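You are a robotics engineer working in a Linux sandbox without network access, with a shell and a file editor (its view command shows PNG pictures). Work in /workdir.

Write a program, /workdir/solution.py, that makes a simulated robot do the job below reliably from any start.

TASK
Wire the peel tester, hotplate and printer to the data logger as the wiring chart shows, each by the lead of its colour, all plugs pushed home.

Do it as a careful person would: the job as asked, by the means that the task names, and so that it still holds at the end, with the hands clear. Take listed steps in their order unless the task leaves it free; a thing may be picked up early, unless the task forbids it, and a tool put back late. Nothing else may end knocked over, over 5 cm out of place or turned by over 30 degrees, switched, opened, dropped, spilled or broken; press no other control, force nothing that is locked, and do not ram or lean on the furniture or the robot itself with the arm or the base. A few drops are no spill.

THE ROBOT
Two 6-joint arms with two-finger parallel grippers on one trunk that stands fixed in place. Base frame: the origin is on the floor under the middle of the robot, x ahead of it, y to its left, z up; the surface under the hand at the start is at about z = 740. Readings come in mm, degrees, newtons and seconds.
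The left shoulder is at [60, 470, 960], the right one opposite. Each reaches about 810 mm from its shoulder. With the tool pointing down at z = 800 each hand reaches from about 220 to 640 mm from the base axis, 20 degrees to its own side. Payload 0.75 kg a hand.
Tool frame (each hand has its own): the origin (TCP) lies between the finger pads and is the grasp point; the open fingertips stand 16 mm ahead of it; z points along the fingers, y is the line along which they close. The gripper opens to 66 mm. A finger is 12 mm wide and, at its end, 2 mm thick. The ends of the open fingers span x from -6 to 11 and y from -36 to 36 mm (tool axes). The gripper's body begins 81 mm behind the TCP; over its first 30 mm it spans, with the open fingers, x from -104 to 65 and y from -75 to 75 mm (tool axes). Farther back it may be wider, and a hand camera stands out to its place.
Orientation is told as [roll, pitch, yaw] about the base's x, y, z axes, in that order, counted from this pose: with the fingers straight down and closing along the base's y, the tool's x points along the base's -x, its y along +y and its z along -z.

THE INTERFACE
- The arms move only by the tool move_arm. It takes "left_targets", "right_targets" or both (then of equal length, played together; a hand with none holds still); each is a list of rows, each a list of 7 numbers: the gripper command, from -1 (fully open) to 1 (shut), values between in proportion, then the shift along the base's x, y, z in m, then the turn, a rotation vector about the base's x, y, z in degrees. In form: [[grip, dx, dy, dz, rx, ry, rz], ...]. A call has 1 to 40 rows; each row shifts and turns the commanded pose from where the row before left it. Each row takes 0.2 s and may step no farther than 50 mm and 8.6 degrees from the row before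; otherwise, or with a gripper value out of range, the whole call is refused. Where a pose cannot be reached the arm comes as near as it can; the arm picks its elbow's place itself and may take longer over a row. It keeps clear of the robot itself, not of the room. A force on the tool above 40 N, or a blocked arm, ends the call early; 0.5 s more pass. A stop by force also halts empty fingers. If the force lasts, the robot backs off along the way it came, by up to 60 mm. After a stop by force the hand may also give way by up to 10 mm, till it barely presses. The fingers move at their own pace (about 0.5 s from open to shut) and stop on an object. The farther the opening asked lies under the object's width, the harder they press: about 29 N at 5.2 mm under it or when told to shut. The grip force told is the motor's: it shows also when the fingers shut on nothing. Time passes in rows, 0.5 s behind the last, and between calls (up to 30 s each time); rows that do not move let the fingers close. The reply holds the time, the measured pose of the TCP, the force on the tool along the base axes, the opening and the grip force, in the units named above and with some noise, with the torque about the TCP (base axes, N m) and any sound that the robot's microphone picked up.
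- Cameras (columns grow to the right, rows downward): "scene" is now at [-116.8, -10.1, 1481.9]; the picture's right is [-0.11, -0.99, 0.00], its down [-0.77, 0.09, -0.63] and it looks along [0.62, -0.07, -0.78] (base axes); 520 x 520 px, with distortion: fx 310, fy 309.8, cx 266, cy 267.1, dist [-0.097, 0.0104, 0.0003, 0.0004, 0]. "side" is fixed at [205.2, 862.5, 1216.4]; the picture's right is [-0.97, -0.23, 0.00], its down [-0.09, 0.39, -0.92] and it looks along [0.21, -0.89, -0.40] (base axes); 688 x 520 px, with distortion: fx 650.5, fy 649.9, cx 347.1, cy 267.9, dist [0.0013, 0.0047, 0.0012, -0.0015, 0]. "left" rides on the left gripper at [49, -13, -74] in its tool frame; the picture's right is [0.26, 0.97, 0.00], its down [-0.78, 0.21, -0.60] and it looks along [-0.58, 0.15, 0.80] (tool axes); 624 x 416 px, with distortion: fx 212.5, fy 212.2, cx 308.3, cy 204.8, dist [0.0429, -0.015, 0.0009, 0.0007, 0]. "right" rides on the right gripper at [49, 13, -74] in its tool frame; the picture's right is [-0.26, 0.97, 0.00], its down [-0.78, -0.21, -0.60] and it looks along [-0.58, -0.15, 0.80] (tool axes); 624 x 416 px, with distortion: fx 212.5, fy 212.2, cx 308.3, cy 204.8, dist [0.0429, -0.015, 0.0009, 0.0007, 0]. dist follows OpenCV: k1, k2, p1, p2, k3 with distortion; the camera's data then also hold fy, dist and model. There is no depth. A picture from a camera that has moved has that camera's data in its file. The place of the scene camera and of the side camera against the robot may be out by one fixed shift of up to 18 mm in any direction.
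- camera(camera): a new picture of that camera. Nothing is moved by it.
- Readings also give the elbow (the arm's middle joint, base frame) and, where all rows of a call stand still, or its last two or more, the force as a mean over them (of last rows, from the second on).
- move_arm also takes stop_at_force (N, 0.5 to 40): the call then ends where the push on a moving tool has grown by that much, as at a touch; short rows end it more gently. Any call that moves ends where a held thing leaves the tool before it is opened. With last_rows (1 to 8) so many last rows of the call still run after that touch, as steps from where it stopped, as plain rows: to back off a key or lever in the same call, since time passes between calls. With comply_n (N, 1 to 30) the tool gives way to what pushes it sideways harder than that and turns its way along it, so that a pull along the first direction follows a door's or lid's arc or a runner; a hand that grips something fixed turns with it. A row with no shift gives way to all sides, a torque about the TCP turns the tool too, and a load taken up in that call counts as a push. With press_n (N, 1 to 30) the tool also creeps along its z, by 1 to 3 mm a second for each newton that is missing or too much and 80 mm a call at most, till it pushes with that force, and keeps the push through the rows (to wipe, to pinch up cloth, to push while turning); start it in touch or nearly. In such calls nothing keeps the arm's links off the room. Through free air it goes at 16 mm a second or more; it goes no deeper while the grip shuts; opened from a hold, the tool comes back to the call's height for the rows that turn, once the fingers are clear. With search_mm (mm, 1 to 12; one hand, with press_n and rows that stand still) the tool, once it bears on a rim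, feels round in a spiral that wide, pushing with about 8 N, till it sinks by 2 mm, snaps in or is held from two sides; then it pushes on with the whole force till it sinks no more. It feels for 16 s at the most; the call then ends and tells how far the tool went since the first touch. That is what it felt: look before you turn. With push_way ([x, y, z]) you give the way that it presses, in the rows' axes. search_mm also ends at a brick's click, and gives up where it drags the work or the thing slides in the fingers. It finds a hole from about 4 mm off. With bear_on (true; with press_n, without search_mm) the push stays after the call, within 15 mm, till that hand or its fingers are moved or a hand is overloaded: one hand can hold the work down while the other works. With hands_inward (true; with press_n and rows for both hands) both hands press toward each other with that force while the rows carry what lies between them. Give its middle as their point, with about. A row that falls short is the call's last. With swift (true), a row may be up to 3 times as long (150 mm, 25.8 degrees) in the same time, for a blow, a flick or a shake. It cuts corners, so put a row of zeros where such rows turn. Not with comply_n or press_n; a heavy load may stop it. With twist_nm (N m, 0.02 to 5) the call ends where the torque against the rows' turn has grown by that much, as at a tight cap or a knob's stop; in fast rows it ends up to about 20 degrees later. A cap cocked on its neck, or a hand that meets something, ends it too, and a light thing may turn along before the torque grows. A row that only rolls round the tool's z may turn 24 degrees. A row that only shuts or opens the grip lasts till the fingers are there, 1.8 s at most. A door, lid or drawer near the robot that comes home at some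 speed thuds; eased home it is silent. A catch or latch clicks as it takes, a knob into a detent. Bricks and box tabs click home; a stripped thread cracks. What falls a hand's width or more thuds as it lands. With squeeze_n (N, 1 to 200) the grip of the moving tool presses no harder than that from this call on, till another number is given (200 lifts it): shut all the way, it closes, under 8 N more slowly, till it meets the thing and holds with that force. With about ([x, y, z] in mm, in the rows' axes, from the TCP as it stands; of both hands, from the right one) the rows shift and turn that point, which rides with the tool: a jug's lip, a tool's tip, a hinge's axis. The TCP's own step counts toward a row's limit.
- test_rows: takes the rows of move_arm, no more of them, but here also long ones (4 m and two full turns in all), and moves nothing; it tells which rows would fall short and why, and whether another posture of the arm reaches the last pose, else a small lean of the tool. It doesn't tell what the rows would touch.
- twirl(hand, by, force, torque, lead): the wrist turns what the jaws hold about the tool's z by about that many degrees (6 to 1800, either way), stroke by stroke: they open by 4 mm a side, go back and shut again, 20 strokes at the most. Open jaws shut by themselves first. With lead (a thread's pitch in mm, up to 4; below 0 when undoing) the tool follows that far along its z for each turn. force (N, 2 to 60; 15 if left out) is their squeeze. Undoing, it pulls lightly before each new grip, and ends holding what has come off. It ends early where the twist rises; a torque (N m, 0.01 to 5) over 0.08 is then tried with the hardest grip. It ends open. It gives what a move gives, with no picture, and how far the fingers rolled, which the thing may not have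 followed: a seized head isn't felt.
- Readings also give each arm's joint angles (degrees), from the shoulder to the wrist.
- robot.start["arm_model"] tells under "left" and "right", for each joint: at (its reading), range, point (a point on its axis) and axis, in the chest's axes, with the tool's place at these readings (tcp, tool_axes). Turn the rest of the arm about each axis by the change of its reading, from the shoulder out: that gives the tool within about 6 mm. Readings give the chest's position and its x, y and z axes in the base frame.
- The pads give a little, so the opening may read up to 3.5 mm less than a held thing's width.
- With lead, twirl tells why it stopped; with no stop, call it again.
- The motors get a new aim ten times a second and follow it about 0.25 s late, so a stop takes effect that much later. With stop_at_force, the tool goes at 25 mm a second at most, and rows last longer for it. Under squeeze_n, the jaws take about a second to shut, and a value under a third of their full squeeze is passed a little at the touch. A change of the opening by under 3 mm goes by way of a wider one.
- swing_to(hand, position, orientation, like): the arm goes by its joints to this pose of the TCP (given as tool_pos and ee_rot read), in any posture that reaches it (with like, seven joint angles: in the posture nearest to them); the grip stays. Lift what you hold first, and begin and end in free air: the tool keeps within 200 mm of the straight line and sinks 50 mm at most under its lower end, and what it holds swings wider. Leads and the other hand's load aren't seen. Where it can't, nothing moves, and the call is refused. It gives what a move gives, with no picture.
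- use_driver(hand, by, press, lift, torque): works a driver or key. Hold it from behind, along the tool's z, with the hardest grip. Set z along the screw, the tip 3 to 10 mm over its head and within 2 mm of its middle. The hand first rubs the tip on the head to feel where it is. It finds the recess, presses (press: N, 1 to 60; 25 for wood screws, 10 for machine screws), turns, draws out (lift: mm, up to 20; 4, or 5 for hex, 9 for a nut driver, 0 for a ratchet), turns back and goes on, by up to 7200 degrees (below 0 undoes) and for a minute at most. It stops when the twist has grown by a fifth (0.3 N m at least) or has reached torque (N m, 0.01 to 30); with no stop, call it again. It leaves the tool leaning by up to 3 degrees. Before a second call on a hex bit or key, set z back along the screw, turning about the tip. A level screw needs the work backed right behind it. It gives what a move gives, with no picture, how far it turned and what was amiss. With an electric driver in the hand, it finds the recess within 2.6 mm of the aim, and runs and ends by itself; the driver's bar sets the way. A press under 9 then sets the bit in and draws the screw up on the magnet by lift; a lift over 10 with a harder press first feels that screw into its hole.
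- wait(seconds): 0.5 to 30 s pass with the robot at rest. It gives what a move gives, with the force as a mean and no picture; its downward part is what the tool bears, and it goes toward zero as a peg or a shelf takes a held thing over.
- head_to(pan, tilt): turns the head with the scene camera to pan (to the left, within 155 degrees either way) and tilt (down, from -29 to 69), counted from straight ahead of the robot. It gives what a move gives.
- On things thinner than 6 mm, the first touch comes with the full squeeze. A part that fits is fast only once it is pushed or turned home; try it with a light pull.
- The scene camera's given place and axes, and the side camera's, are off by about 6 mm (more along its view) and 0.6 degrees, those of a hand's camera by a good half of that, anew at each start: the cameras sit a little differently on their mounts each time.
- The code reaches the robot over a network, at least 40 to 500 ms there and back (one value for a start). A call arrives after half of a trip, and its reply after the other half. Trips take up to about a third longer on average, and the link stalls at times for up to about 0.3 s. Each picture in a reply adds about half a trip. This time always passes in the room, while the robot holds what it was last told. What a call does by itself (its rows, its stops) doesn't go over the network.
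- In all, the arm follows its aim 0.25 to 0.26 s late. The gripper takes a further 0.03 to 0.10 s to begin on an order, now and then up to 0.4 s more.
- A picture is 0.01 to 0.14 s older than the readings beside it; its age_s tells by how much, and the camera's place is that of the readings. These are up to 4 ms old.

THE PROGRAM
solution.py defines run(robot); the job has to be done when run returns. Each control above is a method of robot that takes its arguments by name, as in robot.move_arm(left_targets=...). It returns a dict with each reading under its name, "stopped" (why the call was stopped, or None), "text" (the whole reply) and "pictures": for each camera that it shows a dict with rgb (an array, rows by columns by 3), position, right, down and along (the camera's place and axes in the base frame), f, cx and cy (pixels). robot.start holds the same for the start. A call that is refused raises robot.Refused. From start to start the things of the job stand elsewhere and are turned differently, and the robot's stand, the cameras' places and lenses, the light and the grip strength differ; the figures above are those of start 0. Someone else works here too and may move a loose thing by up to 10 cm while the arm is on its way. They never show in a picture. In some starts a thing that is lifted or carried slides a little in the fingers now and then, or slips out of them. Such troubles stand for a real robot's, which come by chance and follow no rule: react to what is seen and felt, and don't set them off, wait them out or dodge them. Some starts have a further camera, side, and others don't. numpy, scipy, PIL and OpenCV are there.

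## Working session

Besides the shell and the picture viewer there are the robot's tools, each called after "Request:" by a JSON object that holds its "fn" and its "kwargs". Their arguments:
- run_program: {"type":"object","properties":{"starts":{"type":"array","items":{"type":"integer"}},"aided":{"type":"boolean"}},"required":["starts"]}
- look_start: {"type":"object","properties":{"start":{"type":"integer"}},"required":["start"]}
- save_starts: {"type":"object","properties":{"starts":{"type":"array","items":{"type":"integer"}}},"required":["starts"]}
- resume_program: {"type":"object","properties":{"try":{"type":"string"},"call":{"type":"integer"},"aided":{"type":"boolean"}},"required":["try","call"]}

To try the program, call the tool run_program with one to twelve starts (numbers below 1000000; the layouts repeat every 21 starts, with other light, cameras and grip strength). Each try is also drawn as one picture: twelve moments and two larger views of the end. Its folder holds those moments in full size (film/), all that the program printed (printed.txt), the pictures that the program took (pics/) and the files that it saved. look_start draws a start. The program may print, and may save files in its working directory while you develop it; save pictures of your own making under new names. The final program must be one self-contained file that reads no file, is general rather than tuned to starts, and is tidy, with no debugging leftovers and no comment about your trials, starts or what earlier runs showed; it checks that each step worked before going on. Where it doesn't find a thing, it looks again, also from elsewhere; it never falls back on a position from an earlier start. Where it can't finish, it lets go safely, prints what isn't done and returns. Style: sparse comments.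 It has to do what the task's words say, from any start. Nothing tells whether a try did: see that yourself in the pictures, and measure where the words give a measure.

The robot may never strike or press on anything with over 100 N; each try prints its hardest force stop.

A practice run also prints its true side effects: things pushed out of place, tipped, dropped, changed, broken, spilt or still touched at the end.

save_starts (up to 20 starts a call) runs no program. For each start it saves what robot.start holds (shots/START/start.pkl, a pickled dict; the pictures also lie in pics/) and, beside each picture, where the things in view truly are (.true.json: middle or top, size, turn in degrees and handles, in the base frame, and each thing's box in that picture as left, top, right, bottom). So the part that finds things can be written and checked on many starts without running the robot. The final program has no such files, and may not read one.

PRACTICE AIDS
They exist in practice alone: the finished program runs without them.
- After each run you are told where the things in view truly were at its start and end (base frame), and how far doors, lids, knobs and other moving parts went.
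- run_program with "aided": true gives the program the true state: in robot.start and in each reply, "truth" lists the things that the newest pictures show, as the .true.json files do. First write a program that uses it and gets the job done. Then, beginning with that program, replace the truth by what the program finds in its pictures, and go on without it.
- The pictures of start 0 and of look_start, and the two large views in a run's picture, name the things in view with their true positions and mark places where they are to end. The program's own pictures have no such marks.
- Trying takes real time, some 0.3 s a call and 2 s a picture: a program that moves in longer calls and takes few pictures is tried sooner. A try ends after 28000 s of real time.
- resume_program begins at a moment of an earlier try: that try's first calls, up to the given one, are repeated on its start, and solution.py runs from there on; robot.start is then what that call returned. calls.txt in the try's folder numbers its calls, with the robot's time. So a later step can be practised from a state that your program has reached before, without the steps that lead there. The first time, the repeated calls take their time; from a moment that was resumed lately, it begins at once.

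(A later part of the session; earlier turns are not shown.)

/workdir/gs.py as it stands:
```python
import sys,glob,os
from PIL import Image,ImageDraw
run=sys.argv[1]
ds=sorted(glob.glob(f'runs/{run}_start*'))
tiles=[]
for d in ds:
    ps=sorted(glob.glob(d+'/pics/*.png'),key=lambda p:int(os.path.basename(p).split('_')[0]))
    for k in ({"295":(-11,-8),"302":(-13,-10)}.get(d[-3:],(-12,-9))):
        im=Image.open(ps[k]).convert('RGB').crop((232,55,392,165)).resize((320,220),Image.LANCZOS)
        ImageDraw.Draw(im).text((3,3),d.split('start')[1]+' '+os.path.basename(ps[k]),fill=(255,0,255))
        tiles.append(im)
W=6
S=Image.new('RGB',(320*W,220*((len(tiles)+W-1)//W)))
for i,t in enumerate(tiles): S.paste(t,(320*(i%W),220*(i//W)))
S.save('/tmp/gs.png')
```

Request:
{"fn": "run_program", "kwargs": {"starts": [380,381,382,386,388,390,392,394,396,387,389,395]}}

```text
start 380: the program ran to its end; ended at 1192 s after 746 calls; force stops 0; side effects: none; picture: runs/045_start380/film.png
truly, at the start (base frame, mm): red lead middle [411.0, 200.0, 744.0]; red plug middle [446.0, 347.0, 746.0], turned -14.0 degrees; red plug middle [483.0, 333.0, 746.0], turned -24.0 degrees; blue lead middle [370.0, -330.0, 742.0]; blue plug middle [357.0, -463.0, 746.0], turned 154.0 degrees; blue plug middle [393.0, -480.0, 746.0], turned 154.0 degrees; black lead middle [497.0, 70.0, 742.0]; black plug middle [452.0, 206.0, 746.0], turned 24.0 degrees; black plug middle [488.0, 223.0, 746.0], turned 24.0 degrees; yellow lead middle [340.0, 137.0, 744.0]; yellow plug middle [316.0, 286.0, 746.0], turned 3.0 degrees; yellow plug middle [353.0, 287.0, 746.0], turned -5.0 degrees; orange lead middle [459.0, -136.0, 742.0]; orange plug middle [423.0, -272.0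, 747.0], turned 157.0 degrees; orange plug middle [460.0, -288.0, 746.0], turned 157.0 degrees; green lead middle [392.0, -247.0, 742.0]
truly, at the end (base frame, mm): red lead middle [444.0, 100.0, 771.0]; red plug middle [523.0, 280.0, 776.0], turned -89.0 degrees; red plug middle [523.0, 14.0, 776.0], turned -90.0 degrees; blue lead middle [440.0, 71.0, 779.0]; blue plug middle [523.0, 55.0, 776.0], turned -89.0 degrees; blue plug middle [523.0, 220.0, 776.0], turned -90.0 degrees; black lead middle [401.0, 8.0, 751.0]; black plug middle [521.0, 160.0, 776.0], turned -90.0 degrees; black plug middle [521.0, -71.0, 776.0], turned -90.0 degrees; yellow lead middle [444.0, -65.0, 770.0]; yellow plug middle [523.0, -29.0, 776.0], turned -93.0 degrees; yellow plug middle [523.0, -247.0, 776.0], turned 89.0 degrees; orange lead middle [383.0, -224.0, 754.0]; orange plug middle [521.0, -312.0, 776.0], turned -90.0 degrees; orange plug middle [521.0, -113.0, 776.0], turned -90.0 degrees; green lead middle [396.0, -300.0, 755.0]
Setback with the red lead: something is in the way of the fingers.
All plugs are home.

start 381: the program ran to its end; ended at 1569 s after 812 calls; force stops 0; side effects: none; picture: runs/045_start381/film.png
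truly, at the start (base frame, mm): red lead middle [458.0, 63.0, 742.0]; red plug middle [416.0, 209.0, 746.0], turned 9.0 degrees; red plug middle [455.0, 215.0, 746.0], turned 9.0 degrees; blue lead middle [315.0, -63.0, 743.0]; blue plug middle [286.0, -212.0, 746.0], turned 170.0 degrees; blue plug middle [326.0, -214.0, 746.0], turned -180.0 degrees; black lead middle [470.0, 176.0, 743.0]; black plug middle [434.0, 324.0, 746.0], turned -6.0 degrees; black plug middle [474.0, 319.0, 746.0], turned -6.0 degrees; yellow lead middle [294.0, 168.0, 744.0]; yellow plug middle [258.0, 315.0, 746.0], turned 6.0 degrees; yellow plug middle [297.0, 319.0, 746.0], turned 3.0 degrees; orange lead middle [399.0, -67.0, 742.0]; orange plug middle [422.0, -214.0, 746.0], turned -169.0 degrees; orange plug middle [460.0, -205.0, 746.0], turned -159.0 degrees; green lead middle [278.0, -221.0, 743.0]
truly, at the end (base frame, mm): red lead middle [392.0, 181.0, 752.0]; red plug middle [523.0, 330.0, 776.0], turned -90.0 degrees; red plug middle [523.0, 63.0, 776.0], turned -90.0 degrees; blue lead middle [437.0, 100.0, 764.0]; blue plug middle [523.0, 105.0, 776.0], turned -89.0 degrees; blue plug middle [523.0, 270.0, 776.0], turned -89.0 degrees; black lead middle [470.0, 50.0, 756.0]; black plug middle [521.0, 210.0, 776.0], turned 91.0 degrees; black plug middle [521.0, -20.0, 776.0], turned -93.0 degrees; yellow lead middle [440.0, -73.0, 773.0]; yellow plug middle [523.0, 21.0, 776.0], turned -90.0 degrees; yellow plug middle [523.0, -198.0, 776.0], turned -90.0 degrees; orange lead middle [383.0, -162.0, 751.0]; orange plug middle [521.0, -262.0, 776.0], turned -91.0 degrees; orange plug middle [521.0, -63.0, 776.0], turned -90.0 degrees; green lead middle [443.0, -172.0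, 769.0]
Setback with the green lead: something is in the way of the fingers.
Setback with the yellow lead: the fingers are 15.9 mm apart, not on a plug.
Setback with the yellow lead: the fingers are 15.4 mm apart, not on a plug.
All plugs are home.

start 382: the program ran to its end; ended at 1663 s after 1003 calls; force stops 0; side effects: none; picture: runs/045_start382/film.png
truly, at the start (base frame, mm): red lead middle [366.0, 129.0, 742.0]; red plug middle [368.0, 281.0, 746.0], turned -8.0 degrees; red plug middle [408.0, 275.0, 746.0], turned -8.0 degrees; blue lead middle [262.0, -73.0, 742.0]; blue plug middle [294.0, -221.0, 746.0], turned -160.0 degrees; blue plug middle [332.0, -208.0, 746.0], turned -160.0 degrees; black lead middle [458.0, 260.0, 742.0]; black plug middle [435.0, 407.0, 746.0], turned 1.0 degrees; black plug middle [475.0, 408.0, 746.0], turned 1.0 degrees; yellow lead middle [267.0, 294.0, 742.0]; yellow plug middle [310.0, 439.0, 746.0], turned -24.0 degrees; yellow plug middle [347.0, 422.0, 746.0], turned -24.0 degrees; orange lead middle [415.0, -126.0, 743.0]; orange plug middle [463.0, -269.0, 746.0], turned -157.0 degrees; orange plug middle [493.0, -250.0, 746.0], turned -159.0 degrees; green lead middle [393.0, -125.0, 744.0]
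truly, at the end (base frame, mm): red lead middle [407.0, 246.0, 766.0]; red plug middle [523.0, 113.0, 776.0], turned -90.0 degrees; red plug middle [523.0, 380.0, 776.0], turned -90.0 degrees; blue lead middle [414.0, 212.0, 755.0]; blue plug middle [523.0, 155.0, 776.0], turned -90.0 degrees; blue plug middle [523.0, 320.0, 776.0], turned -90.0 degrees; black lead middle [434.0, 197.0, 766.0]; black plug middle [521.0, 260.0, 776.0], turned -90.0 degrees; black plug middle [521.0, 29.0, 776.0], turned -90.0 degrees; yellow lead middle [419.0, -47.0, 761.0]; yellow plug middle [523.0, 71.0, 776.0], turned -89.0 degrees; yellow plug middle [523.0, -147.0, 776.0], turned -72.0 degrees; orange lead middle [387.0, -113.0, 754.0]; orange plug middle [521.0, -211.0, 776.0], turned -91.0 degrees; orange plug middle [521.0, -12.0, 776.0], turned -91.0 degrees; green lead middle [406.0, -162.0, 759.0]
Setback with the black lead: the fingers are 2.4 mm apart, not on a plug.
All plugs are home.

start 386: the program ran to its end; ended at 5876 s after 2623 calls; force stops 3, the hardest at 44 N; side effects: none; picture: runs/045_start386/film.png
truly, at the start (base frame, mm): red lead middle [303.0, 236.0, 743.0]; red plug middle [384.0, 370.0, 746.0], turned -40.0 degrees; red plug middle [405.0, 338.0, 746.0], turned -32.0 degrees; blue lead middle [374.0, -43.0, 745.0]; blue plug middle [277.0, -162.0, 746.0], turned 155.0 degrees; blue plug middle [315.0, -181.0, 746.0], turned 146.0 degrees; black lead middle [465.0, 122.0, 742.0]; black plug middle [438.0, 269.0, 746.0], turned 3.0 degrees; black plug middle [478.0, 271.0, 746.0], turned 3.0 degrees; yellow lead middle [311.0, 221.0, 744.0]; yellow plug middle [260.0, 367.0, 746.0], turned 19.0 degrees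; yellow plug middle [289.0, 365.0, 746.0], turned 17.0 degrees; orange lead middle [423.0, -99.0, 743.0]; orange plug middle [458.0, -244.0, 746.0], turned -158.0 degrees; orange plug middle [496.0, -230.0, 746.0], turned -158.0 degrees; green lead middle [310.0, -176.0, 745.0]
truly, at the end (base frame, mm): red lead middle [410.0, 203.0, 759.0]; red plug middle [523.0, 380.0, 776.0], turned -90.0 degrees; red plug middle [523.0, 113.0, 776.0], turned -90.0 degrees; blue lead middle [454.0, 153.0, 762.0]; blue plug middle [523.0, 155.0, 776.0], turned -89.0 degrees; blue plug middle [522.0, 320.0, 776.0], turned 90.0 degrees; black lead middle [392.0, 120.0, 754.0]; black plug middle [521.0, 260.0, 776.0], turned -90.0 degrees; black plug middle [520.0, 29.0, 776.0], turned -90.0 degrees; yellow lead middle [416.0, 20.0, 771.0]; yellow plug middle [523.0, 71.0, 776.0], turned -89.0 degrees; yellow plug middle [523.0, -148.0, 776.0], turned -21.0 degrees; orange lead middle [437.0, -37.0, 766.0]; orange plug middle [520.0, -211.0, 776.0], turned -92.0 degrees; orange plug middle [521.0, -14.0, 776.0], turned -87.0 degrees; green lead middle [458.0, -36.0, 757.0]
the green lead: something is in the way of the fingers.
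Setback with the green lead: the fingers are 19.4 mm apart, not on a plug.
Setback with the green lead: the fingers are 18.8 mm apart, not on a plug.
Setback with the green lead: the fingers did not get the green lead alone.
Setback with the green lead: something is in the way of the fingers.
Setback with the green lead: the fingers are 0.1 mm apart, not on a plug.
Setback with the green lead: the fingers did not get the green lead alone.
Setback with the green lead: no green plug lies there now.
Setback with the green lead: no green plug lies there now.
Setback with the green lead: the left arm cannot go there.
Setback with the green lead: no green plug lies there now.
Setback with the green lead: the left arm was stopped: stopped in row 5 (left hand): the force on the tool passed its limit at 40.
Setback with the green lead: the fingers did not get the green lead alone.
Setback with the green lead: no green plug lies there now.
Setback with the green lead: no green plug lies there now.
Setback with the yellow lead: no yellow plug lies there now.
Setback with the yellow lead: the left arm was stopped: stopped in row 8 (left hand): the arm was blocked; the commanded pose is n.
Setback with the yellow lead: something is in the way of the fingers.
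Setback with the yellow lead: the fingers did not get the yellow lead alone.
Setback with the green lead: the fingers did not get the green lead alone.
Setback with the green lead: the fingers did not get the green lead alone.
Setback with the green lead: the fingers did not get the green lead alone.
Setback with the green lead: the left arm was stopped: stopped in row 9 (left hand): the arm was blocked; the commanded pose is n.
Setback with the green lead: something is in the way of the fingers.
Setback with the green lead: the fingers did not get the green lead alone.
Setback with the green lead: the fingers did not get the green lead alone.
Setback with the green lead: the fingers did not get the green lead alone.
Setback with the green lead: the right arm was stopped: stopped in row 18 (right hand): the force on the tool passed its limit at.
Setback with the green lead: the fingers are 2.7 mm apart, not on a plug.
Setback with the green lead: the right arm was stopped: stopped in row 12 (right hand): the arm was blocked; the commanded pose i.
Setback with the green lead: the fingers are 18.7 mm apart, not on a plug.
Not done: no plug is home in NET, DATA.

start 388: the program ran to its end; ended at 1578 s after 1044 calls; force stops 0; side effects: none; picture: runs/045_start388/film.png
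truly, at the start (base frame, mm): red lead middle [486.0, 279.0, 743.0]; red plug middle [424.0, 409.0, 746.0], turned 30.0 degrees; red plug middle [458.0, 429.0, 746.0], turned 30.0 degrees; blue lead middle [287.0, -180.0, 742.0]; blue plug middle [284.0, -332.0, 746.0], turned -173.0 degrees; blue plug middle [324.0, -327.0, 746.0], turned -173.0 degrees; black lead middle [479.0, 99.0, 742.0]; black plug middle [449.0, 246.0, 746.0], turned 4.0 degrees; black plug middle [489.0, 249.0, 746.0], turned 4.0 degrees; yellow lead middle [370.0, 275.0, 742.0]; yellow plug middle [341.0, 424.0, 746.0], turned 3.0 degrees; yellow plug middle [381.0, 427.0, 746.0], turned 3.0 degrees; orange lead middle [446.0, -128.0, 744.0]; orange plug middle [459.0, -278.0, 747.0], turned -165.0 degrees; orange plug middle [497.0, -267.0, 746.0], turned -177.0 degrees; green lead middle [459.0, -143.0, 743.0]
truly, at the end (base frame, mm): red lead middle [436.0, 223.0, 755.0]; red plug middle [523.0, 380.0, 776.0], turned -90.0 degrees; red plug middle [523.0, 113.0, 776.0], turned -87.0 degrees; blue lead middle [404.0, 211.0, 758.0]; blue plug middle [523.0, 155.0, 776.0], turned -90.0 degrees; blue plug middle [523.0, 320.0, 776.0], turned -90.0 degrees; black lead middle [448.0, 216.0, 761.0]; black plug middle [521.0, 260.0, 776.0], turned -90.0 degrees; black plug middle [521.0, 29.0, 776.0], turned -90.0 degrees; yellow lead middle [437.0, 3.0, 754.0]; yellow plug middle [523.0, 71.0, 776.0], turned -90.0 degrees; yellow plug middle [523.0, -148.0, 776.0], turned 113.0 degrees; orange lead middle [447.0, -78.0, 757.0]; orange plug middle [521.0, -212.0, 776.0], turned -90.0 degrees; orange plug middle [521.0, -14.0, 776.0], turned -88.0 degrees; green lead middle [462.0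, -142.0, 761.0]
All plugs are home.

start 390: the program ran to its end; ended at 1266 s after 803 calls; force stops 0; side effects: none; picture: runs/045_start390/film.png
truly, at the start (base frame, mm): red lead middle [452.0, 144.0, 742.0]; red plug middle [361.0, 265.0, 746.0], turned 29.0 degrees; red plug middle [396.0, 285.0, 746.0], turned 29.0 degrees; blue lead middle [380.0, -109.0, 743.0]; blue plug middle [296.0, -235.0, 746.0], turned 155.0 degrees; blue plug middle [331.0, -252.0, 746.0], turned 154.0 degrees; black lead middle [495.0, 232.0, 744.0]; black plug middle [469.0, 376.0, 746.0], turned 7.0 degrees; black plug middle [508.0, 381.0, 746.0], turned 7.0 degrees; yellow lead middle [307.0, 293.0, 742.0]; yellow plug middle [370.0, 431.0, 746.0], turned -32.0 degrees; yellow plug middle [404.0, 410.0, 746.0], turned -32.0 degrees; orange lead middle [452.0, -221.0, 742.0]; orange plug middle [439.0, -369.0, 746.0], turned -177.0 degrees; orange plug middle [479.0, -368.0, 746.0], turned -177.0 degrees; green lead middle [390.0, -181.0, 743.0]
truly, at the end (base frame, mm): red lead middle [462.0, 158.0, 764.0]; red plug middle [523.0, 330.0, 776.0], turned -90.0 degrees; red plug middle [523.0, 63.0, 776.0], turned -89.0 degrees; blue lead middle [476.0, 81.0, 767.0]; blue plug middle [523.0, 269.0, 776.0], turned -88.0 degrees; blue plug middle [523.0, 104.0, 776.0], turned 96.0 degrees; black lead middle [464.0, 130.0, 760.0]; black plug middle [521.0, 210.0, 776.0], turned -89.0 degrees; black plug middle [520.0, -21.0, 776.0], turned -91.0 degrees; yellow lead middle [405.0, -71.0, 759.0]; yellow plug middle [523.0, 21.0, 776.0], turned -90.0 degrees; yellow plug middle [523.0, -198.0, 776.0], turned -91.0 degrees; orange lead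 middle [445.0, -139.0, 758.0]; orange plug middle [521.0, -63.0, 776.0], turned -90.0 degrees; orange plug middle [521.0, -262.0, 776.0], turned -90.0 degrees; green lead middle [470.0, -179.0, 772.0]
Setback with the yellow lead: the yellow plug did not go into CH 3.
All plugs are home.

start 392: the program ran to its end; ended at 1214 s after 793 calls; force stops 0; side effects: none; picture: runs/045_start392/film.png
truly, at the start (base frame, mm): red lead middle [451.0, 162.0, 743.0]; red plug middle [425.0, 311.0, 746.0], turned 3.0 degrees; red plug middle [465.0, 313.0, 746.0], turned 3.0 degrees; blue lead middle [388.0, -353.0, 742.0]; blue plug middle [397.0, -505.0, 746.0], turned -169.0 degrees; blue plug middle [436.0, -497.0, 746.0], turned -169.0 degrees; black lead middle [487.0, 91.0, 742.0]; black plug middle [444.0, 234.0, 746.0], turned 9.0 degrees; black plug middle [483.0, 240.0, 746.0], turned 9.0 degrees; yellow lead middle [320.0, 148.0, 742.0]; yellow plug middle [297.0, 297.0, 746.0], turned 1.0 degrees; yellow plug middle [337.0, 298.0, 746.0], turned 1.0 degrees; orange lead middle [406.0, -170.0, 743.0]; orange plug middle [435.0, -316.0, 746.0], turned -168.0 degrees; orange plug middle [473.0, -303.0, 746.0], turned -161.0 degrees; green lead middle [354.0, -178.0, 744.0]
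truly, at the end (base frame, mm): red lead middle [427.0, 93.0, 759.0]; red plug middle [523.0, 230.0, 776.0], turned -90.0 degrees; red plug middle [523.0, -37.0, 776.0], turned -91.0 degrees; blue lead middle [453.0, -4.0, 761.0]; blue plug middle [523.0, 5.0, 776.0], turned -87.0 degrees; blue plug middle [523.0, 170.0, 776.0], turned -89.0 degrees; black lead middle [450.0, -8.0, 760.0]; black plug middle [521.0, 110.0, 776.0], turned -90.0 degrees; black plug middle [521.0, -121.0, 776.0], turned -90.0 degrees; yellow lead middle [432.0, -211.0, 765.0]; yellow plug middle [523.0, -79.0, 776.0], turned -91.0 degrees; yellow plug middle [523.0, -298.0, 776.0], turned -90.0 degrees; orange lead middle [453.0, -263.0, 759.0]; orange plug middle [521.0, -362.0, 776.0], turned -90.0 degrees; orange plug middle [521.0, -163.0, 776.0], turned -90.0 degrees; green lead middle [451.0, -275.0, 769.0]
All plugs are home.

start 394: the program ran to its end; ended at 1434 s after 815 calls; force stops 0; side effects: none; picture: runs/045_start394/film.png
truly, at the start (base frame, mm): red lead middle [341.0, 102.0, 742.0]; red plug middle [354.0, 253.0, 746.0], turned -12.0 degrees; red plug middle [393.0, 245.0, 746.0], turned -12.0 degrees; blue lead middle [345.0, -104.0, 743.0]; blue plug middle [277.0, -226.0, 746.0], turned 172.0 degrees; blue plug middle [308.0, -259.0, 746.0], turned 158.0 degrees; black lead middle [472.0, 245.0, 742.0]; black plug middle [455.0, 393.0, 746.0], turned -1.0 degrees; black plug middle [495.0, 393.0, 746.0], turned -1.0 degrees; yellow lead middle [300.0, 292.0, 742.0]; yellow plug middle [365.0, 429.0, 746.0], turned -33.0 degrees; yellow plug middle [399.0, 407.0, 746.0], turned -33.0 degrees; orange lead middle [411.0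, -145.0, 743.0]; orange plug middle [441.0, -292.0, 746.0], turned -159.0 degrees; orange plug middle [478.0, -277.0, 746.0], turned -158.0 degrees; green lead middle [454.0, -219.0, 747.0]
truly, at the end (base frame, mm): red lead middle [390.0, 247.0, 757.0]; red plug middle [523.0, 380.0, 776.0], turned -90.0 degrees; red plug middle [523.0, 113.0, 776.0], turned -90.0 degrees; blue lead middle [473.0, 156.0, 770.0]; blue plug middle [523.0, 155.0, 776.0], turned -90.0 degrees; blue plug middle [523.0, 320.0, 776.0], turned 103.0 degrees; black lead middle [465.0, 151.0, 761.0]; black plug middle [521.0, 260.0, 776.0], turned 90.0 degrees; black plug middle [521.0, 29.0, 776.0], turned -89.0 degrees; yellow lead middle [385.0, -42.0, 754.0]; yellow plug middle [523.0, 71.0, 776.0], turned -89.0 degrees; yellow plug middle [523.0, -148.0, 776.0], turned -91.0 degrees; orange lead middle [456.0, -42.0, 763.0]; orange plug middle [521.0, -212.0, 776.0], turned -91.0 degrees; orange plug middle [521.0, -13.0, 776.0], turned -89.0 degrees; green lead middle [389.0, -185.0, 756.0]
Setback with the green lead: the right arm cannot go there.
Setback with the green lead: the right arm cannot go there.
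Setback with the yellow lead: something is in the way of the fingers.
All plugs are home.

start 396: the program ran to its end; ended at 1090 s after 712 calls; force stops 0; side effects: none; picture: runs/045_start396/film.png
truly, at the start (base frame, mm): red lead middle [394.0, 57.0, 742.0]; red plug middle [347.0, 200.0, 746.0], turned 11.0 degrees; red plug middle [386.0, 208.0, 746.0], turned 11.0 degrees; blue lead middle [300.0, -74.0, 743.0]; blue plug middle [283.0, -225.0, 746.0], turned -172.0 degrees; blue plug middle [325.0, -224.0, 746.0], turned 179.0 degrees; black lead middle [483.0, 221.0, 742.0]; black plug middle [437.0, 363.0, 746.0], turned 10.0 degrees; black plug middle [476.0, 370.0, 746.0], turned 10.0 degrees; yellow lead middle [336.0, 202.0, 743.0]; yellow plug middle [267.0, 337.0, 746.0], turned 20.0 degrees; yellow plug middle [304.0, 350.0, 746.0], turned 20.0 degrees; orange lead middle [441.0, -227.0, 742.0]; orange plug middle [449.0, -377.0, 746.0], turned -169.0 degrees; orange plug middle [489.0, -369.0, 746.0], turned -169.0 degrees; green lead middle [343.0, -182.0, 742.0]
truly, at the end (base frame, mm): red lead middle [420.0, 150.0, 760.0]; red plug middle [523.0, 330.0, 776.0], turned -89.0 degrees; red plug middle [523.0, 63.0, 776.0], turned -90.0 degrees; blue lead middle [419.0, 149.0, 757.0]; blue plug middle [523.0, 105.0, 776.0], turned -90.0 degrees; blue plug middle [523.0, 270.0, 776.0], turned -90.0 degrees; black lead middle [433.0, 131.0, 766.0]; black plug middle [521.0, 210.0, 776.0], turned -90.0 degrees; black plug middle [521.0, -21.0, 776.0], turned -92.0 degrees; yellow lead middle [429.0, -55.0, 759.0]; yellow plug middle [523.0, 21.0, 776.0], turned -90.0 degrees; yellow plug middle [523.0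, -198.0, 776.0], turned -80.0 degrees; orange lead middle [387.0, -137.0, 753.0]; orange plug middle [521.0, -262.0, 776.0], turned -90.0 degrees; orange plug middle [521.0, -63.0, 776.0], turned -90.0 degrees; green lead middle [390.0, -239.0, 756.0]
All plugs are home.

start 387: the program ran to its end; ended at 1684 s after 975 calls; force stops 0; side effects: none; picture: runs/045_start387/film.png
truly, at the start (base frame, mm): red lead middle [411.0, 267.0, 746.0]; red plug middle [441.0, 412.0, 746.0], turned -20.0 degrees; red plug middle [479.0, 399.0, 746.0], turned -20.0 degrees; blue lead middle [383.0, -93.0, 743.0]; blue plug middle [298.0, -212.0, 746.0], turned 148.0 degrees; blue plug middle [327.0, -239.0, 746.0], turned 155.0 degrees; black lead middle [462.0, 164.0, 742.0]; black plug middle [459.0, 314.0, 746.0], turned -6.0 degrees; black plug middle [499.0, 309.0, 746.0], turned -6.0 degrees; yellow lead middle [377.0, 96.0, 744.0]; yellow plug middle [340.0, 244.0, 746.0], turned 3.0 degrees; yellow plug middle [380.0, 246.0, 746.0], turned 4.0 degrees; orange lead middle [499.0, -172.0, 753.0]; orange plug middle [451.0, -313.0, 746.0], turned 133.0 degrees; orange plug middle [491.0, -319.0, 746.0], turned 177.0 degrees; green lead middle [449.0, -243.0, 742.0]
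truly, at the end (base frame, mm): red lead middle [423.0, 185.0, 754.0]; red plug middle [523.0, 330.0, 776.0], turned 90.0 degrees; red plug middle [523.0, 63.0, 776.0], turned 90.0 degrees; blue lead middle [454.0, 107.0, 766.0]; blue plug middle [523.0, 105.0, 776.0], turned 90.0 degrees; blue plug middle [523.0, 270.0, 776.0], turned 91.0 degrees; black lead middle [463.0, 68.0, 757.0]; black plug middle [521.0, 210.0, 776.0], turned -177.0 degrees; black plug middle [521.0, -21.0, 776.0], turned -91.0 degrees; yellow lead middle [468.0, -68.0, 776.0]; yellow plug middle [523.0, 21.0, 776.0], turned -90.0 degrees; yellow plug middle [523.0, -198.0, 776.0], turned 89.0 degrees; orange lead middle [469.0, -131.0, 758.0]; orange plug middle [521.0, -262.0, 776.0], turned -90.0 degrees; orange plug middle [521.0, -63.0, 776.0], turned -88.0 degrees; green lead middle [469.0, -206.0, 754.0]
Setback with the yellow lead: the fingers did not get the yellow lead alone.
Setback with the yellow lead: the fingers did not get the yellow lead alone.
Setback with the yellow lead: the fingers did not get the yellow lead alone.
Setback with the blue lead: the fingers are 0.2 mm apart, not on a plug.
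All plugs are home.

start 389: the program ran to its end; ended at 1270 s after 703 calls; force stops 0; side effects: none; picture: runs/045_start389/film.png
truly, at the start (base frame, mm): red lead middle [355.0, 191.0, 742.0]; red plug middle [353.0, 342.0, 746.0], turned -7.0 degrees; red plug middle [393.0, 338.0, 746.0], turned -7.0 degrees; blue lead middle [275.0, -31.0, 743.0]; blue plug middle [259.0, -181.0, 746.0], turned 176.0 degrees; blue plug middle [273.0, -182.0, 746.0], turned 180.0 degrees; black lead middle [394.0, 69.0, 742.0]; black plug middle [438.0, 212.0, 746.0], turned -25.0 degrees; black plug middle [474.0, 195.0, 746.0], turned -25.0 degrees; yellow lead middle [272.0, 126.0, 743.0]; yellow plug middle [254.0, 276.0, 746.0], turned -1.0 degrees; yellow plug middle [294.0, 276.0, 746.0], turned -1.0 degrees; orange lead middle [377.0, -185.0, 743.0]; orange plug middle [438.0, -321.0, 747.0], turned -154.0 degrees; orange plug middle [490.0, -286.0, 747.0], turned -136.0 degrees; green lead middle [449.0, -238.0, 742.0]
truly, at the end (base frame, mm): red lead middle [391.0, 195.0, 756.0]; red plug middle [523.0, 330.0, 776.0], turned -90.0 degrees; red plug middle [523.0, 63.0, 776.0], turned -89.0 degrees; blue lead middle [478.0, 83.0, 776.0]; blue plug middle [523.0, 104.0, 776.0], turned -88.0 degrees; blue plug middle [523.0, 269.0, 776.0], turned -88.0 degrees; black lead middle [385.0, 92.0, 752.0]; black plug middle [521.0, 210.0, 776.0], turned -89.0 degrees; black plug middle [520.0, -20.0, 775.0], turned -94.0 degrees; yellow lead middle [461.0, -80.0, 773.0]; yellow plug middle [523.0, 21.0, 776.0], turned -90.0 degrees; yellow plug middle [523.0, -197.0, 776.0], turned -90.0 degrees; orange lead middle [401.0, -157.0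, 754.0]; orange plug middle [521.0, -63.0, 776.0], turned -91.0 degrees; orange plug middle [521.0, -262.0, 776.0], turned -91.0 degrees; green lead middle [458.0, -230.0, 756.0]
All plugs are home.

start 395: the program ran to its end; ended at 2038 s after 1040 calls; force stops 0; side effects: none; picture: runs/045_start395/film.png
truly, at the start (base frame, mm): red lead middle [351.0, 217.0, 743.0]; red plug middle [388.0, 362.0, 746.0], turned -21.0 degrees; red plug middle [425.0, 347.0, 746.0], turned -21.0 degrees; blue lead middle [313.0, -273.0, 742.0]; blue plug middle [298.0, -424.0, 746.0], turned -178.0 degrees; blue plug middle [338.0, -423.0, 746.0], turned -178.0 degrees; black lead middle [355.0, 90.0, 742.0]; black plug middle [388.0, 236.0, 746.0], turned -21.0 degrees; black plug middle [426.0, 221.0, 746.0], turned -21.0 degrees; yellow lead middle [240.0, 77.0, 742.0]; yellow plug middle [206.0, 225.0, 746.0], turned 5.0 degrees; yellow plug middle [246.0, 229.0, 746.0], turned 5.0 degrees; orange lead middle [397.0, -108.0, 742.0]; orange plug middle [364.0, -254.0, 747.0], turned 175.0 degrees; orange plug middle [404.0, -257.0, 746.0], turned 175.0 degrees; green lead middle [369.0, -277.0, 745.0]
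truly, at the end (base frame, mm): red lead middle [367.0, 191.0, 761.0]; red plug middle [473.0, 330.0, 776.0], turned -90.0 degrees; red plug middle [473.0, 63.0, 776.0], turned -90.0 degrees; blue lead middle [354.0, 171.0, 761.0]; blue plug middle [473.0, 105.0, 776.0], turned 179.0 degrees; blue plug middle [473.0, 270.0, 776.0], turned 90.0 degrees; black lead middle [338.0, 76.0, 752.0]; black plug middle [471.0, 210.0, 776.0], turned -79.0 degrees; black plug middle [471.0, -21.0, 776.0], turned -91.0 degrees; yellow lead middle [359.0, -81.0, 757.0]; yellow plug middle [473.0, 21.0, 776.0], turned -90.0 degrees; yellow plug middle [473.0, -198.0, 776.0], turned 123.0 degrees; orange lead middle [345.0, -150.0, 754.0]; orange plug middle [471.0, -262.0, 776.0], turned -90.0 degrees; orange plug middle [471.0, -63.0, 776.0], turned -90.0 degrees; green lead middle [350.0, -259.0, 758.0]
Setback with the black lead: the black plug did not go into MOTOR.
Setback with the yellow lead: the fingers are 3.5 mm apart, not on a plug.
Setback with the yellow lead: the left arm cannot go there.
Setback with the blue lead: the blue plug did not go into CH 1.
All plugs are home.
```

```bash
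cd /workdir && cmp solution.py final_v12.py && echo same && timeout 120 python3 gs.py 045; ls runs | tail -14; tail -30 runs/045_start386/printed.txt
```

```text
same
044_start376
044_start377
045_start380
045_start381
045_start382
045_start386
045_start387
045_start388
045_start389
045_start390
045_start392
045_start394
045_start395
045_start396
Setback with the green lead: the fingers are 18.8 mm apart, not on a plug.
Setback with the green lead: the fingers did not get the green lead alone.
Setback with the green lead: something is in the way of the fingers.
Setback with the green lead: the fingers are 0.1 mm apart, not on a plug.
Setback with the green lead: the fingers did not get the green lead alone.
Setback with the green lead: no green plug lies there now.
Setback with the green lead: no green plug lies there now.
Setback with the green lead: the left arm cannot go there.
Setback with the green lead: no green plug lies there now.
Setback with the green lead: the left arm was stopped: stopped in row 5 (left hand): the force on the tool passed its limit at 40.
Setback with the green lead: the fingers did not get the green lead alone.
Setback with the green lead: no green plug lies there now.
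Setback with the green lead: no green plug lies there now.
Setback with the yellow lead: no yellow plug lies there now.
Setback with the yellow lead: the left arm was stopped: stopped in row 8 (left hand): the arm was blocked; the commanded pose is n.
Setback with the yellow lead: something is in the way of the fingers.
Setback with the yellow lead: the fingers did not get the yellow lead alone.
Setback with the green lead: the fingers did not get the green lead alone.
Setback with the green lead: the fingers did not get the green lead alone.
Setback with the green lead: the fingers did not get the green lead alone.
Setback with the green lead: the left arm was stopped: stopped in row 9 (left hand): the arm was blocked; the commanded pose is n.
Setback with the green lead: something is in the way of the fingers.
Setback with the green lead: the fingers did not get the green lead alone.
Setback with the green lead: the fingers did not get the green lead alone.
Setback with the green lead: the fingers did not get the green lead alone.
Setback with the green lead: the right arm was stopped: stopped in row 18 (right hand): the force on the tool passed its limit at.
Setback with the green lead: the fingers are 2.7 mm apart, not on a plug.
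Setback with the green lead: the right arm was stopped: stopped in row 12 (right hand): the arm was blocked; the commanded pose i.
Setback with the green lead: the fingers are 18.7 mm apart, not on a plug.
Not done: no plug is home in NET, DATA.
```

View /tmp/gs.png

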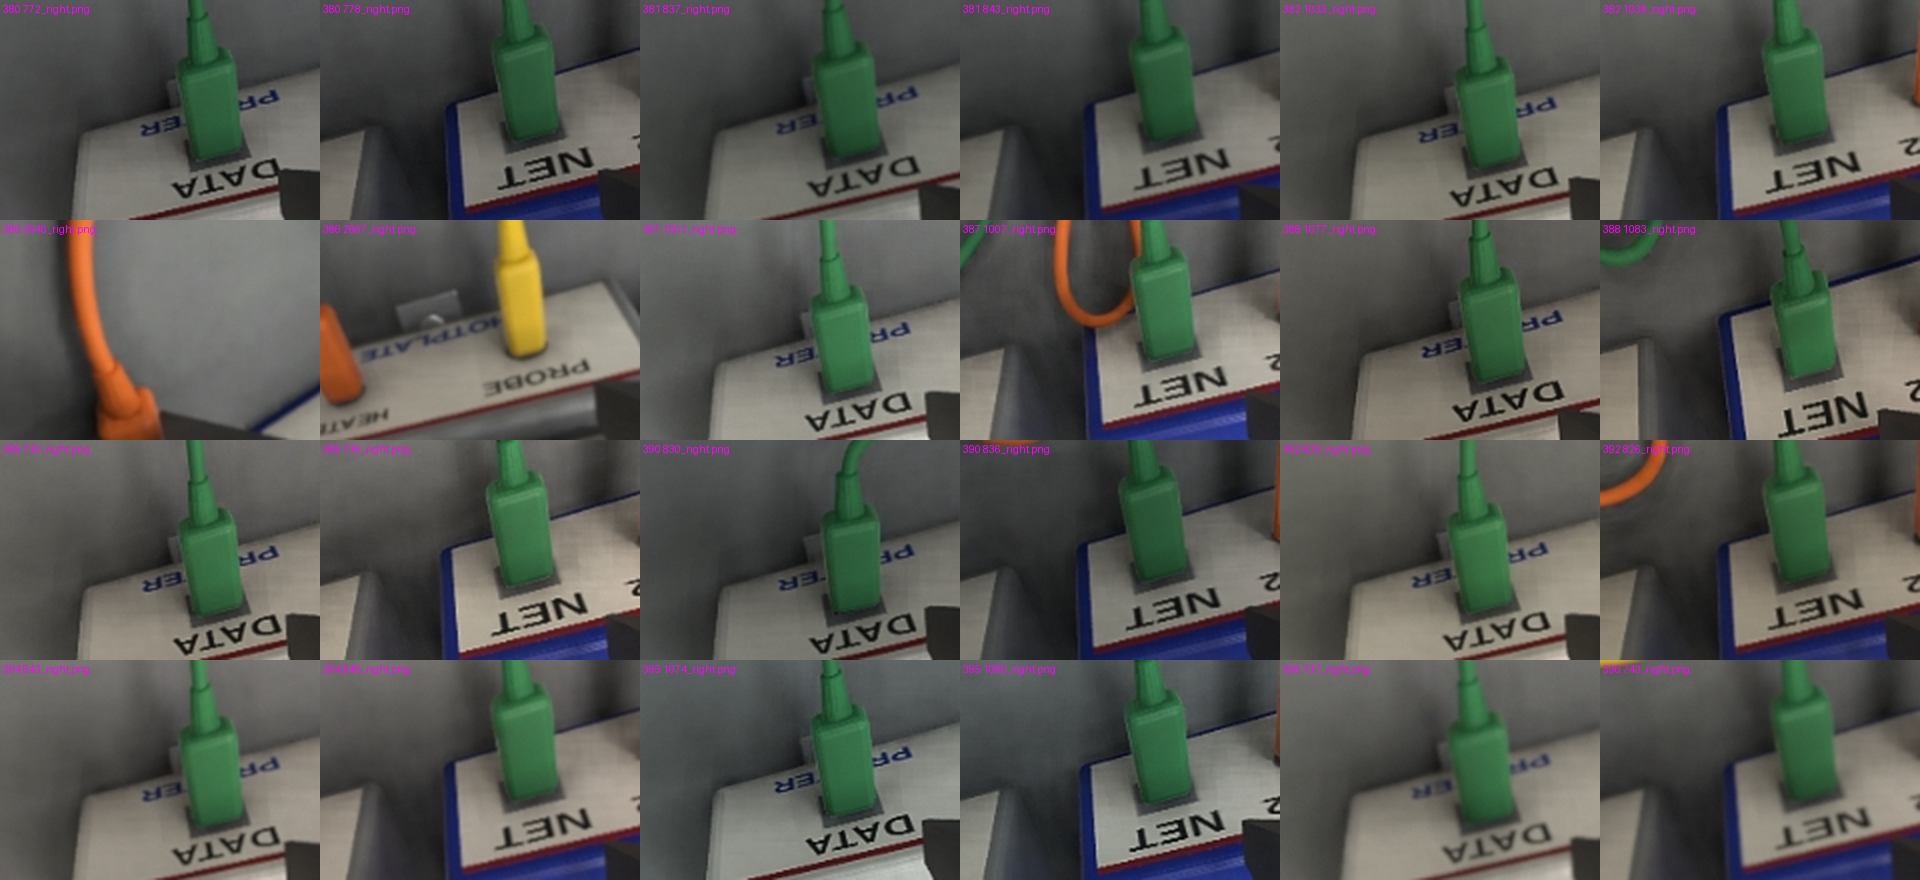

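```bash
cd /workdir && ls runs/045_start386 runs/045_start386/film; cat gs.py; for d in runs/045_*; do echo $d $(ls $d/pics/*.png | wc -l) "$(tail -1 $d/printed.txt)"; done
```

```text
runs/045_start386:
calls.txt
film
film.png
pics
printed.txt
solution.py

runs/045_start386/film:
00_0s.png
01_590s.png
02_1280s.png
03_2244s.png
04_2848s.png
05_3518s.png
06_4096s.png
07_4664s.png
08_5150s.png
09_5535s.png
10_5673s.png
11_5876s.png
import sys,glob,os
from PIL import Image,ImageDraw
run=sys.argv[1]
ds=sorted(glob.glob(f'runs/{run}_start*'))
tiles=[]
for d in ds:
    ps=sorted(glob.glob(d+'/pics/*.png'),key=lambda p:int(os.path.basename(p).split('_')[0]))
    for k in ({"295":(-11,-8),"302":(-13,-10)}.get(d[-3:],(-12,-9))):
        im=Image.open(ps[k]).convert('RGB').crop((232,55,392,165)).resize((320,220),Image.LANCZOS)
        ImageDraw.Draw(im).text((3,3),d.split('start')[1]+' '+os.path.basename(ps[k]),fill=(255,0,255))
        tiles.append(im)
W=6
S=Image.new('RGB',(320*W,220*((len(tiles)+W-1)//W)))
for i,t in enumerate(tiles): S.paste(t,(320*(i%W),220*(i//W)))
S.save('/tmp/gs.png')
runs/045_start380 124 All plugs are home.
runs/045_start381 140 All plugs are home.
runs/045_start382 152 All plugs are home.
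runs/045_start386 843 Not done: no plug is home in NET, DATA.
runs/045_start387 196 All plugs are home.
runs/045_start388 143 All plugs are home.
runs/045_start389 116 All plugs are home.
runs/045_start390 126 All plugs are home.
runs/045_start392 130 All plugs are home.
runs/045_start394 157 All plugs are home.
runs/045_start395 162 All plugs are home.
runs/045_start396 118 All plugs are home.
```

View /workdir/runs/045_start386/film.png

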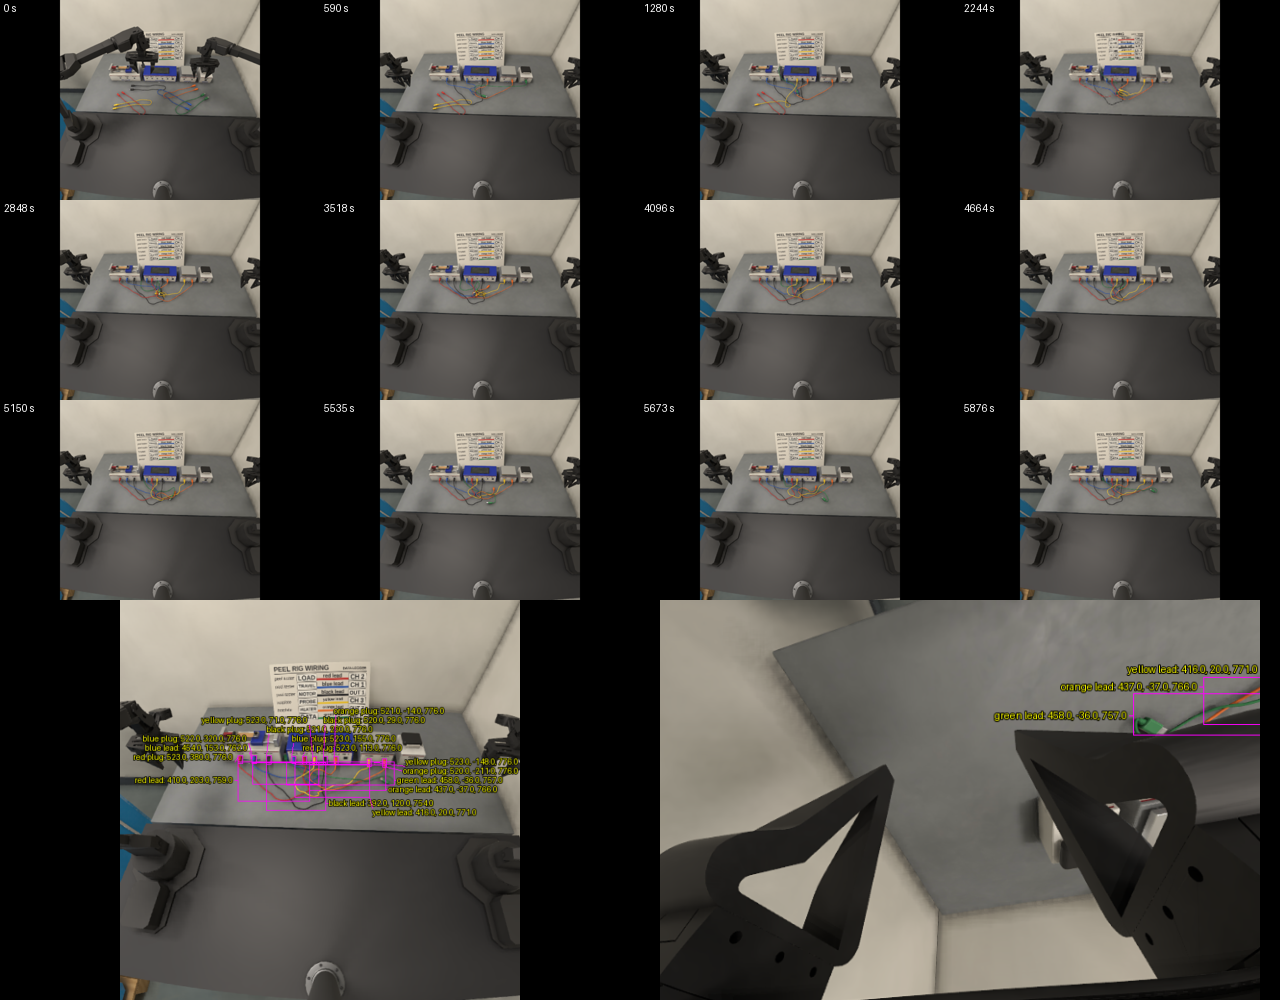

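```bash
cd /workdir && for d in runs/044_* runs/045_*; do cmp -s $d/solution.py solution.py && s=same || s=DIFF; echo "$d $s setbacks=$(grep -c Setback $d/printed.txt) slip=$(grep -ciE 'slip|lost|left the' $d/printed.txt) blocked=$(grep -c 'was blocked' $d/printed.txt) force=$(grep -c 'passed its limit' $d/printed.txt)"; done; grep -hiE 'slip|lost|left the' runs/044_*/printed.txt runs/045_*/printed.txt | sort | uniq -c
```

```text
runs/044_start357 same setbacks=1 slip=0 blocked=0 force=0
runs/044_start358 same setbacks=0 slip=0 blocked=0 force=0
runs/044_start362 same setbacks=1 slip=0 blocked=0 force=0
runs/044_start363 same setbacks=0 slip=0 blocked=0 force=0
runs/044_start364 same setbacks=1 slip=0 blocked=0 force=0
runs/044_start366 same setbacks=4 slip=0 blocked=0 force=0
runs/044_start368 same setbacks=5 slip=0 blocked=0 force=0
runs/044_start370 same setbacks=1 slip=0 blocked=0 force=1
runs/044_start372 same setbacks=2 slip=0 blocked=0 force=0
runs/044_start374 same setbacks=10 slip=1 blocked=0 force=0
runs/044_start376 same setbacks=0 slip=0 blocked=0 force=0
runs/044_start377 same setbacks=0 slip=0 blocked=0 force=0
runs/045_start380 same setbacks=1 slip=0 blocked=0 force=0
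runs/045_start381 same setbacks=3 slip=0 blocked=0 force=0
runs/045_start382 same setbacks=1 slip=0 blocked=0 force=0
runs/045_start386 same setbacks=33 slip=0 blocked=3 force=2
runs/045_start387 same setbacks=4 slip=0 blocked=0 force=0
runs/045_start388 same setbacks=0 slip=0 blocked=0 force=0
runs/045_start389 same setbacks=0 slip=0 blocked=0 force=0
runs/045_start390 same setbacks=1 slip=0 blocked=0 force=0
runs/045_start392 same setbacks=0 slip=0 blocked=0 force=0
runs/045_start394 same setbacks=3 slip=0 blocked=0 force=0
runs/045_start395 same setbacks=4 slip=0 blocked=0 force=0
runs/045_start396 same setbacks=0 slip=0 blocked=0 force=0
      1 Setback with the yellow lead: the right arm was stopped: stopped in row 3 (right hand): the held thing left the tool; the commande.
```

```bash
cd /workdir && for d in runs/044_* runs/045_*; do [ $d = runs/045_start386 ] && continue; grep -H Setback $d/printed.txt | sed 's#runs/##; s#/printed.txt##' | cut -c1-170; done
```

```text
044_start357:Setback with the black lead: no black plug lies there now.
044_start362:Setback with the blue lead: something is in the way of the fingers.
044_start364:Setback with the orange lead: something is in the way of the fingers.
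044_start366:Setback with the blue lead: the left arm did not get there.
044_start366:Setback with the blue lead: no blue plug lies there now.
044_start366:Setback with the blue lead: no blue plug lies there now.
044_start366:Setback with the blue lead: the blue plug did not go into TRAVEL.
044_start368:Setback with the blue lead: the blue plug did not go into CH 1.
044_start368:Setback with the orange lead: the fingers did not get the orange lead alone.
044_start368:Setback with the orange lead: something is in the way of the fingers.
044_start368:Setback with the orange lead: the fingers did not get the orange lead alone.
044_start368:Setback with the yellow lead: the left arm did not get there.
044_start370:Setback with the blue lead: the left arm was stopped: stopped in row 3 (left hand): the force on the tool passed its limit at 40.
044_start372:Setback with the black lead: something is in the way of the fingers.
044_start372:Setback with the orange lead: the right arm cannot go there.
044_start374:Setback with the yellow lead: the right arm was stopped: stopped in row 3 (right hand): the held thing left the tool; the commande.
044_start374:Setback with the yellow lead: something is in the way of the fingers.
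044_start374:Setback with the yellow lead: the fingers are 0.0 mm apart, not on a plug.
044_start374:Setback with the blue lead: something is in the way of the fingers.
044_start374:Setback with the black lead: the black lead is out of reach.
044_start374:Setback with the black lead: the black lead is out of reach.
044_start374:Setback with the black lead: the black lead is out of reach.
044_start374:Setback with the black lead: the black lead is out of reach.
044_start374:Setback with the black lead: no black plug lies there now.
044_start374:Setback with the black lead: no black plug lies there now.
045_start380:Setback with the red lead: something is in the way of the fingers.
045_start381:Setback with the green lead: something is in the way of the fingers.
045_start381:Setback with the yellow lead: the fingers are 15.9 mm apart, not on a plug.
045_start381:Setback with the yellow lead: the fingers are 15.4 mm apart, not on a plug.
045_start382:Setback with the black lead: the fingers are 2.4 mm apart, not on a plug.
045_start387:Setback with the yellow lead: the fingers did not get the yellow lead alone.
045_start387:Setback with the yellow lead: the fingers did not get the yellow lead alone.
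045_start387:Setback with the yellow lead: the fingers did not get the yellow lead alone.
045_start387:Setback with the blue lead: the fingers are 0.2 mm apart, not on a plug.
045_start390:Setback with the yellow lead: the yellow plug did not go into CH 3.
045_start394:Setback with the green lead: the right arm cannot go there.
045_start394:Setback with the green lead: the right arm cannot go there.
045_start394:Setback with the yellow lead: something is in the way of the fingers.
045_start395:Setback with the black lead: the black plug did not go into MOTOR.
045_start395:Setback with the yellow lead: the fingers are 3.5 mm apart, not on a plug.
045_start395:Setback with the yellow lead: the left arm cannot go there.
045_start395:Setback with the blue lead: the blue plug did not go into CH 1.
```

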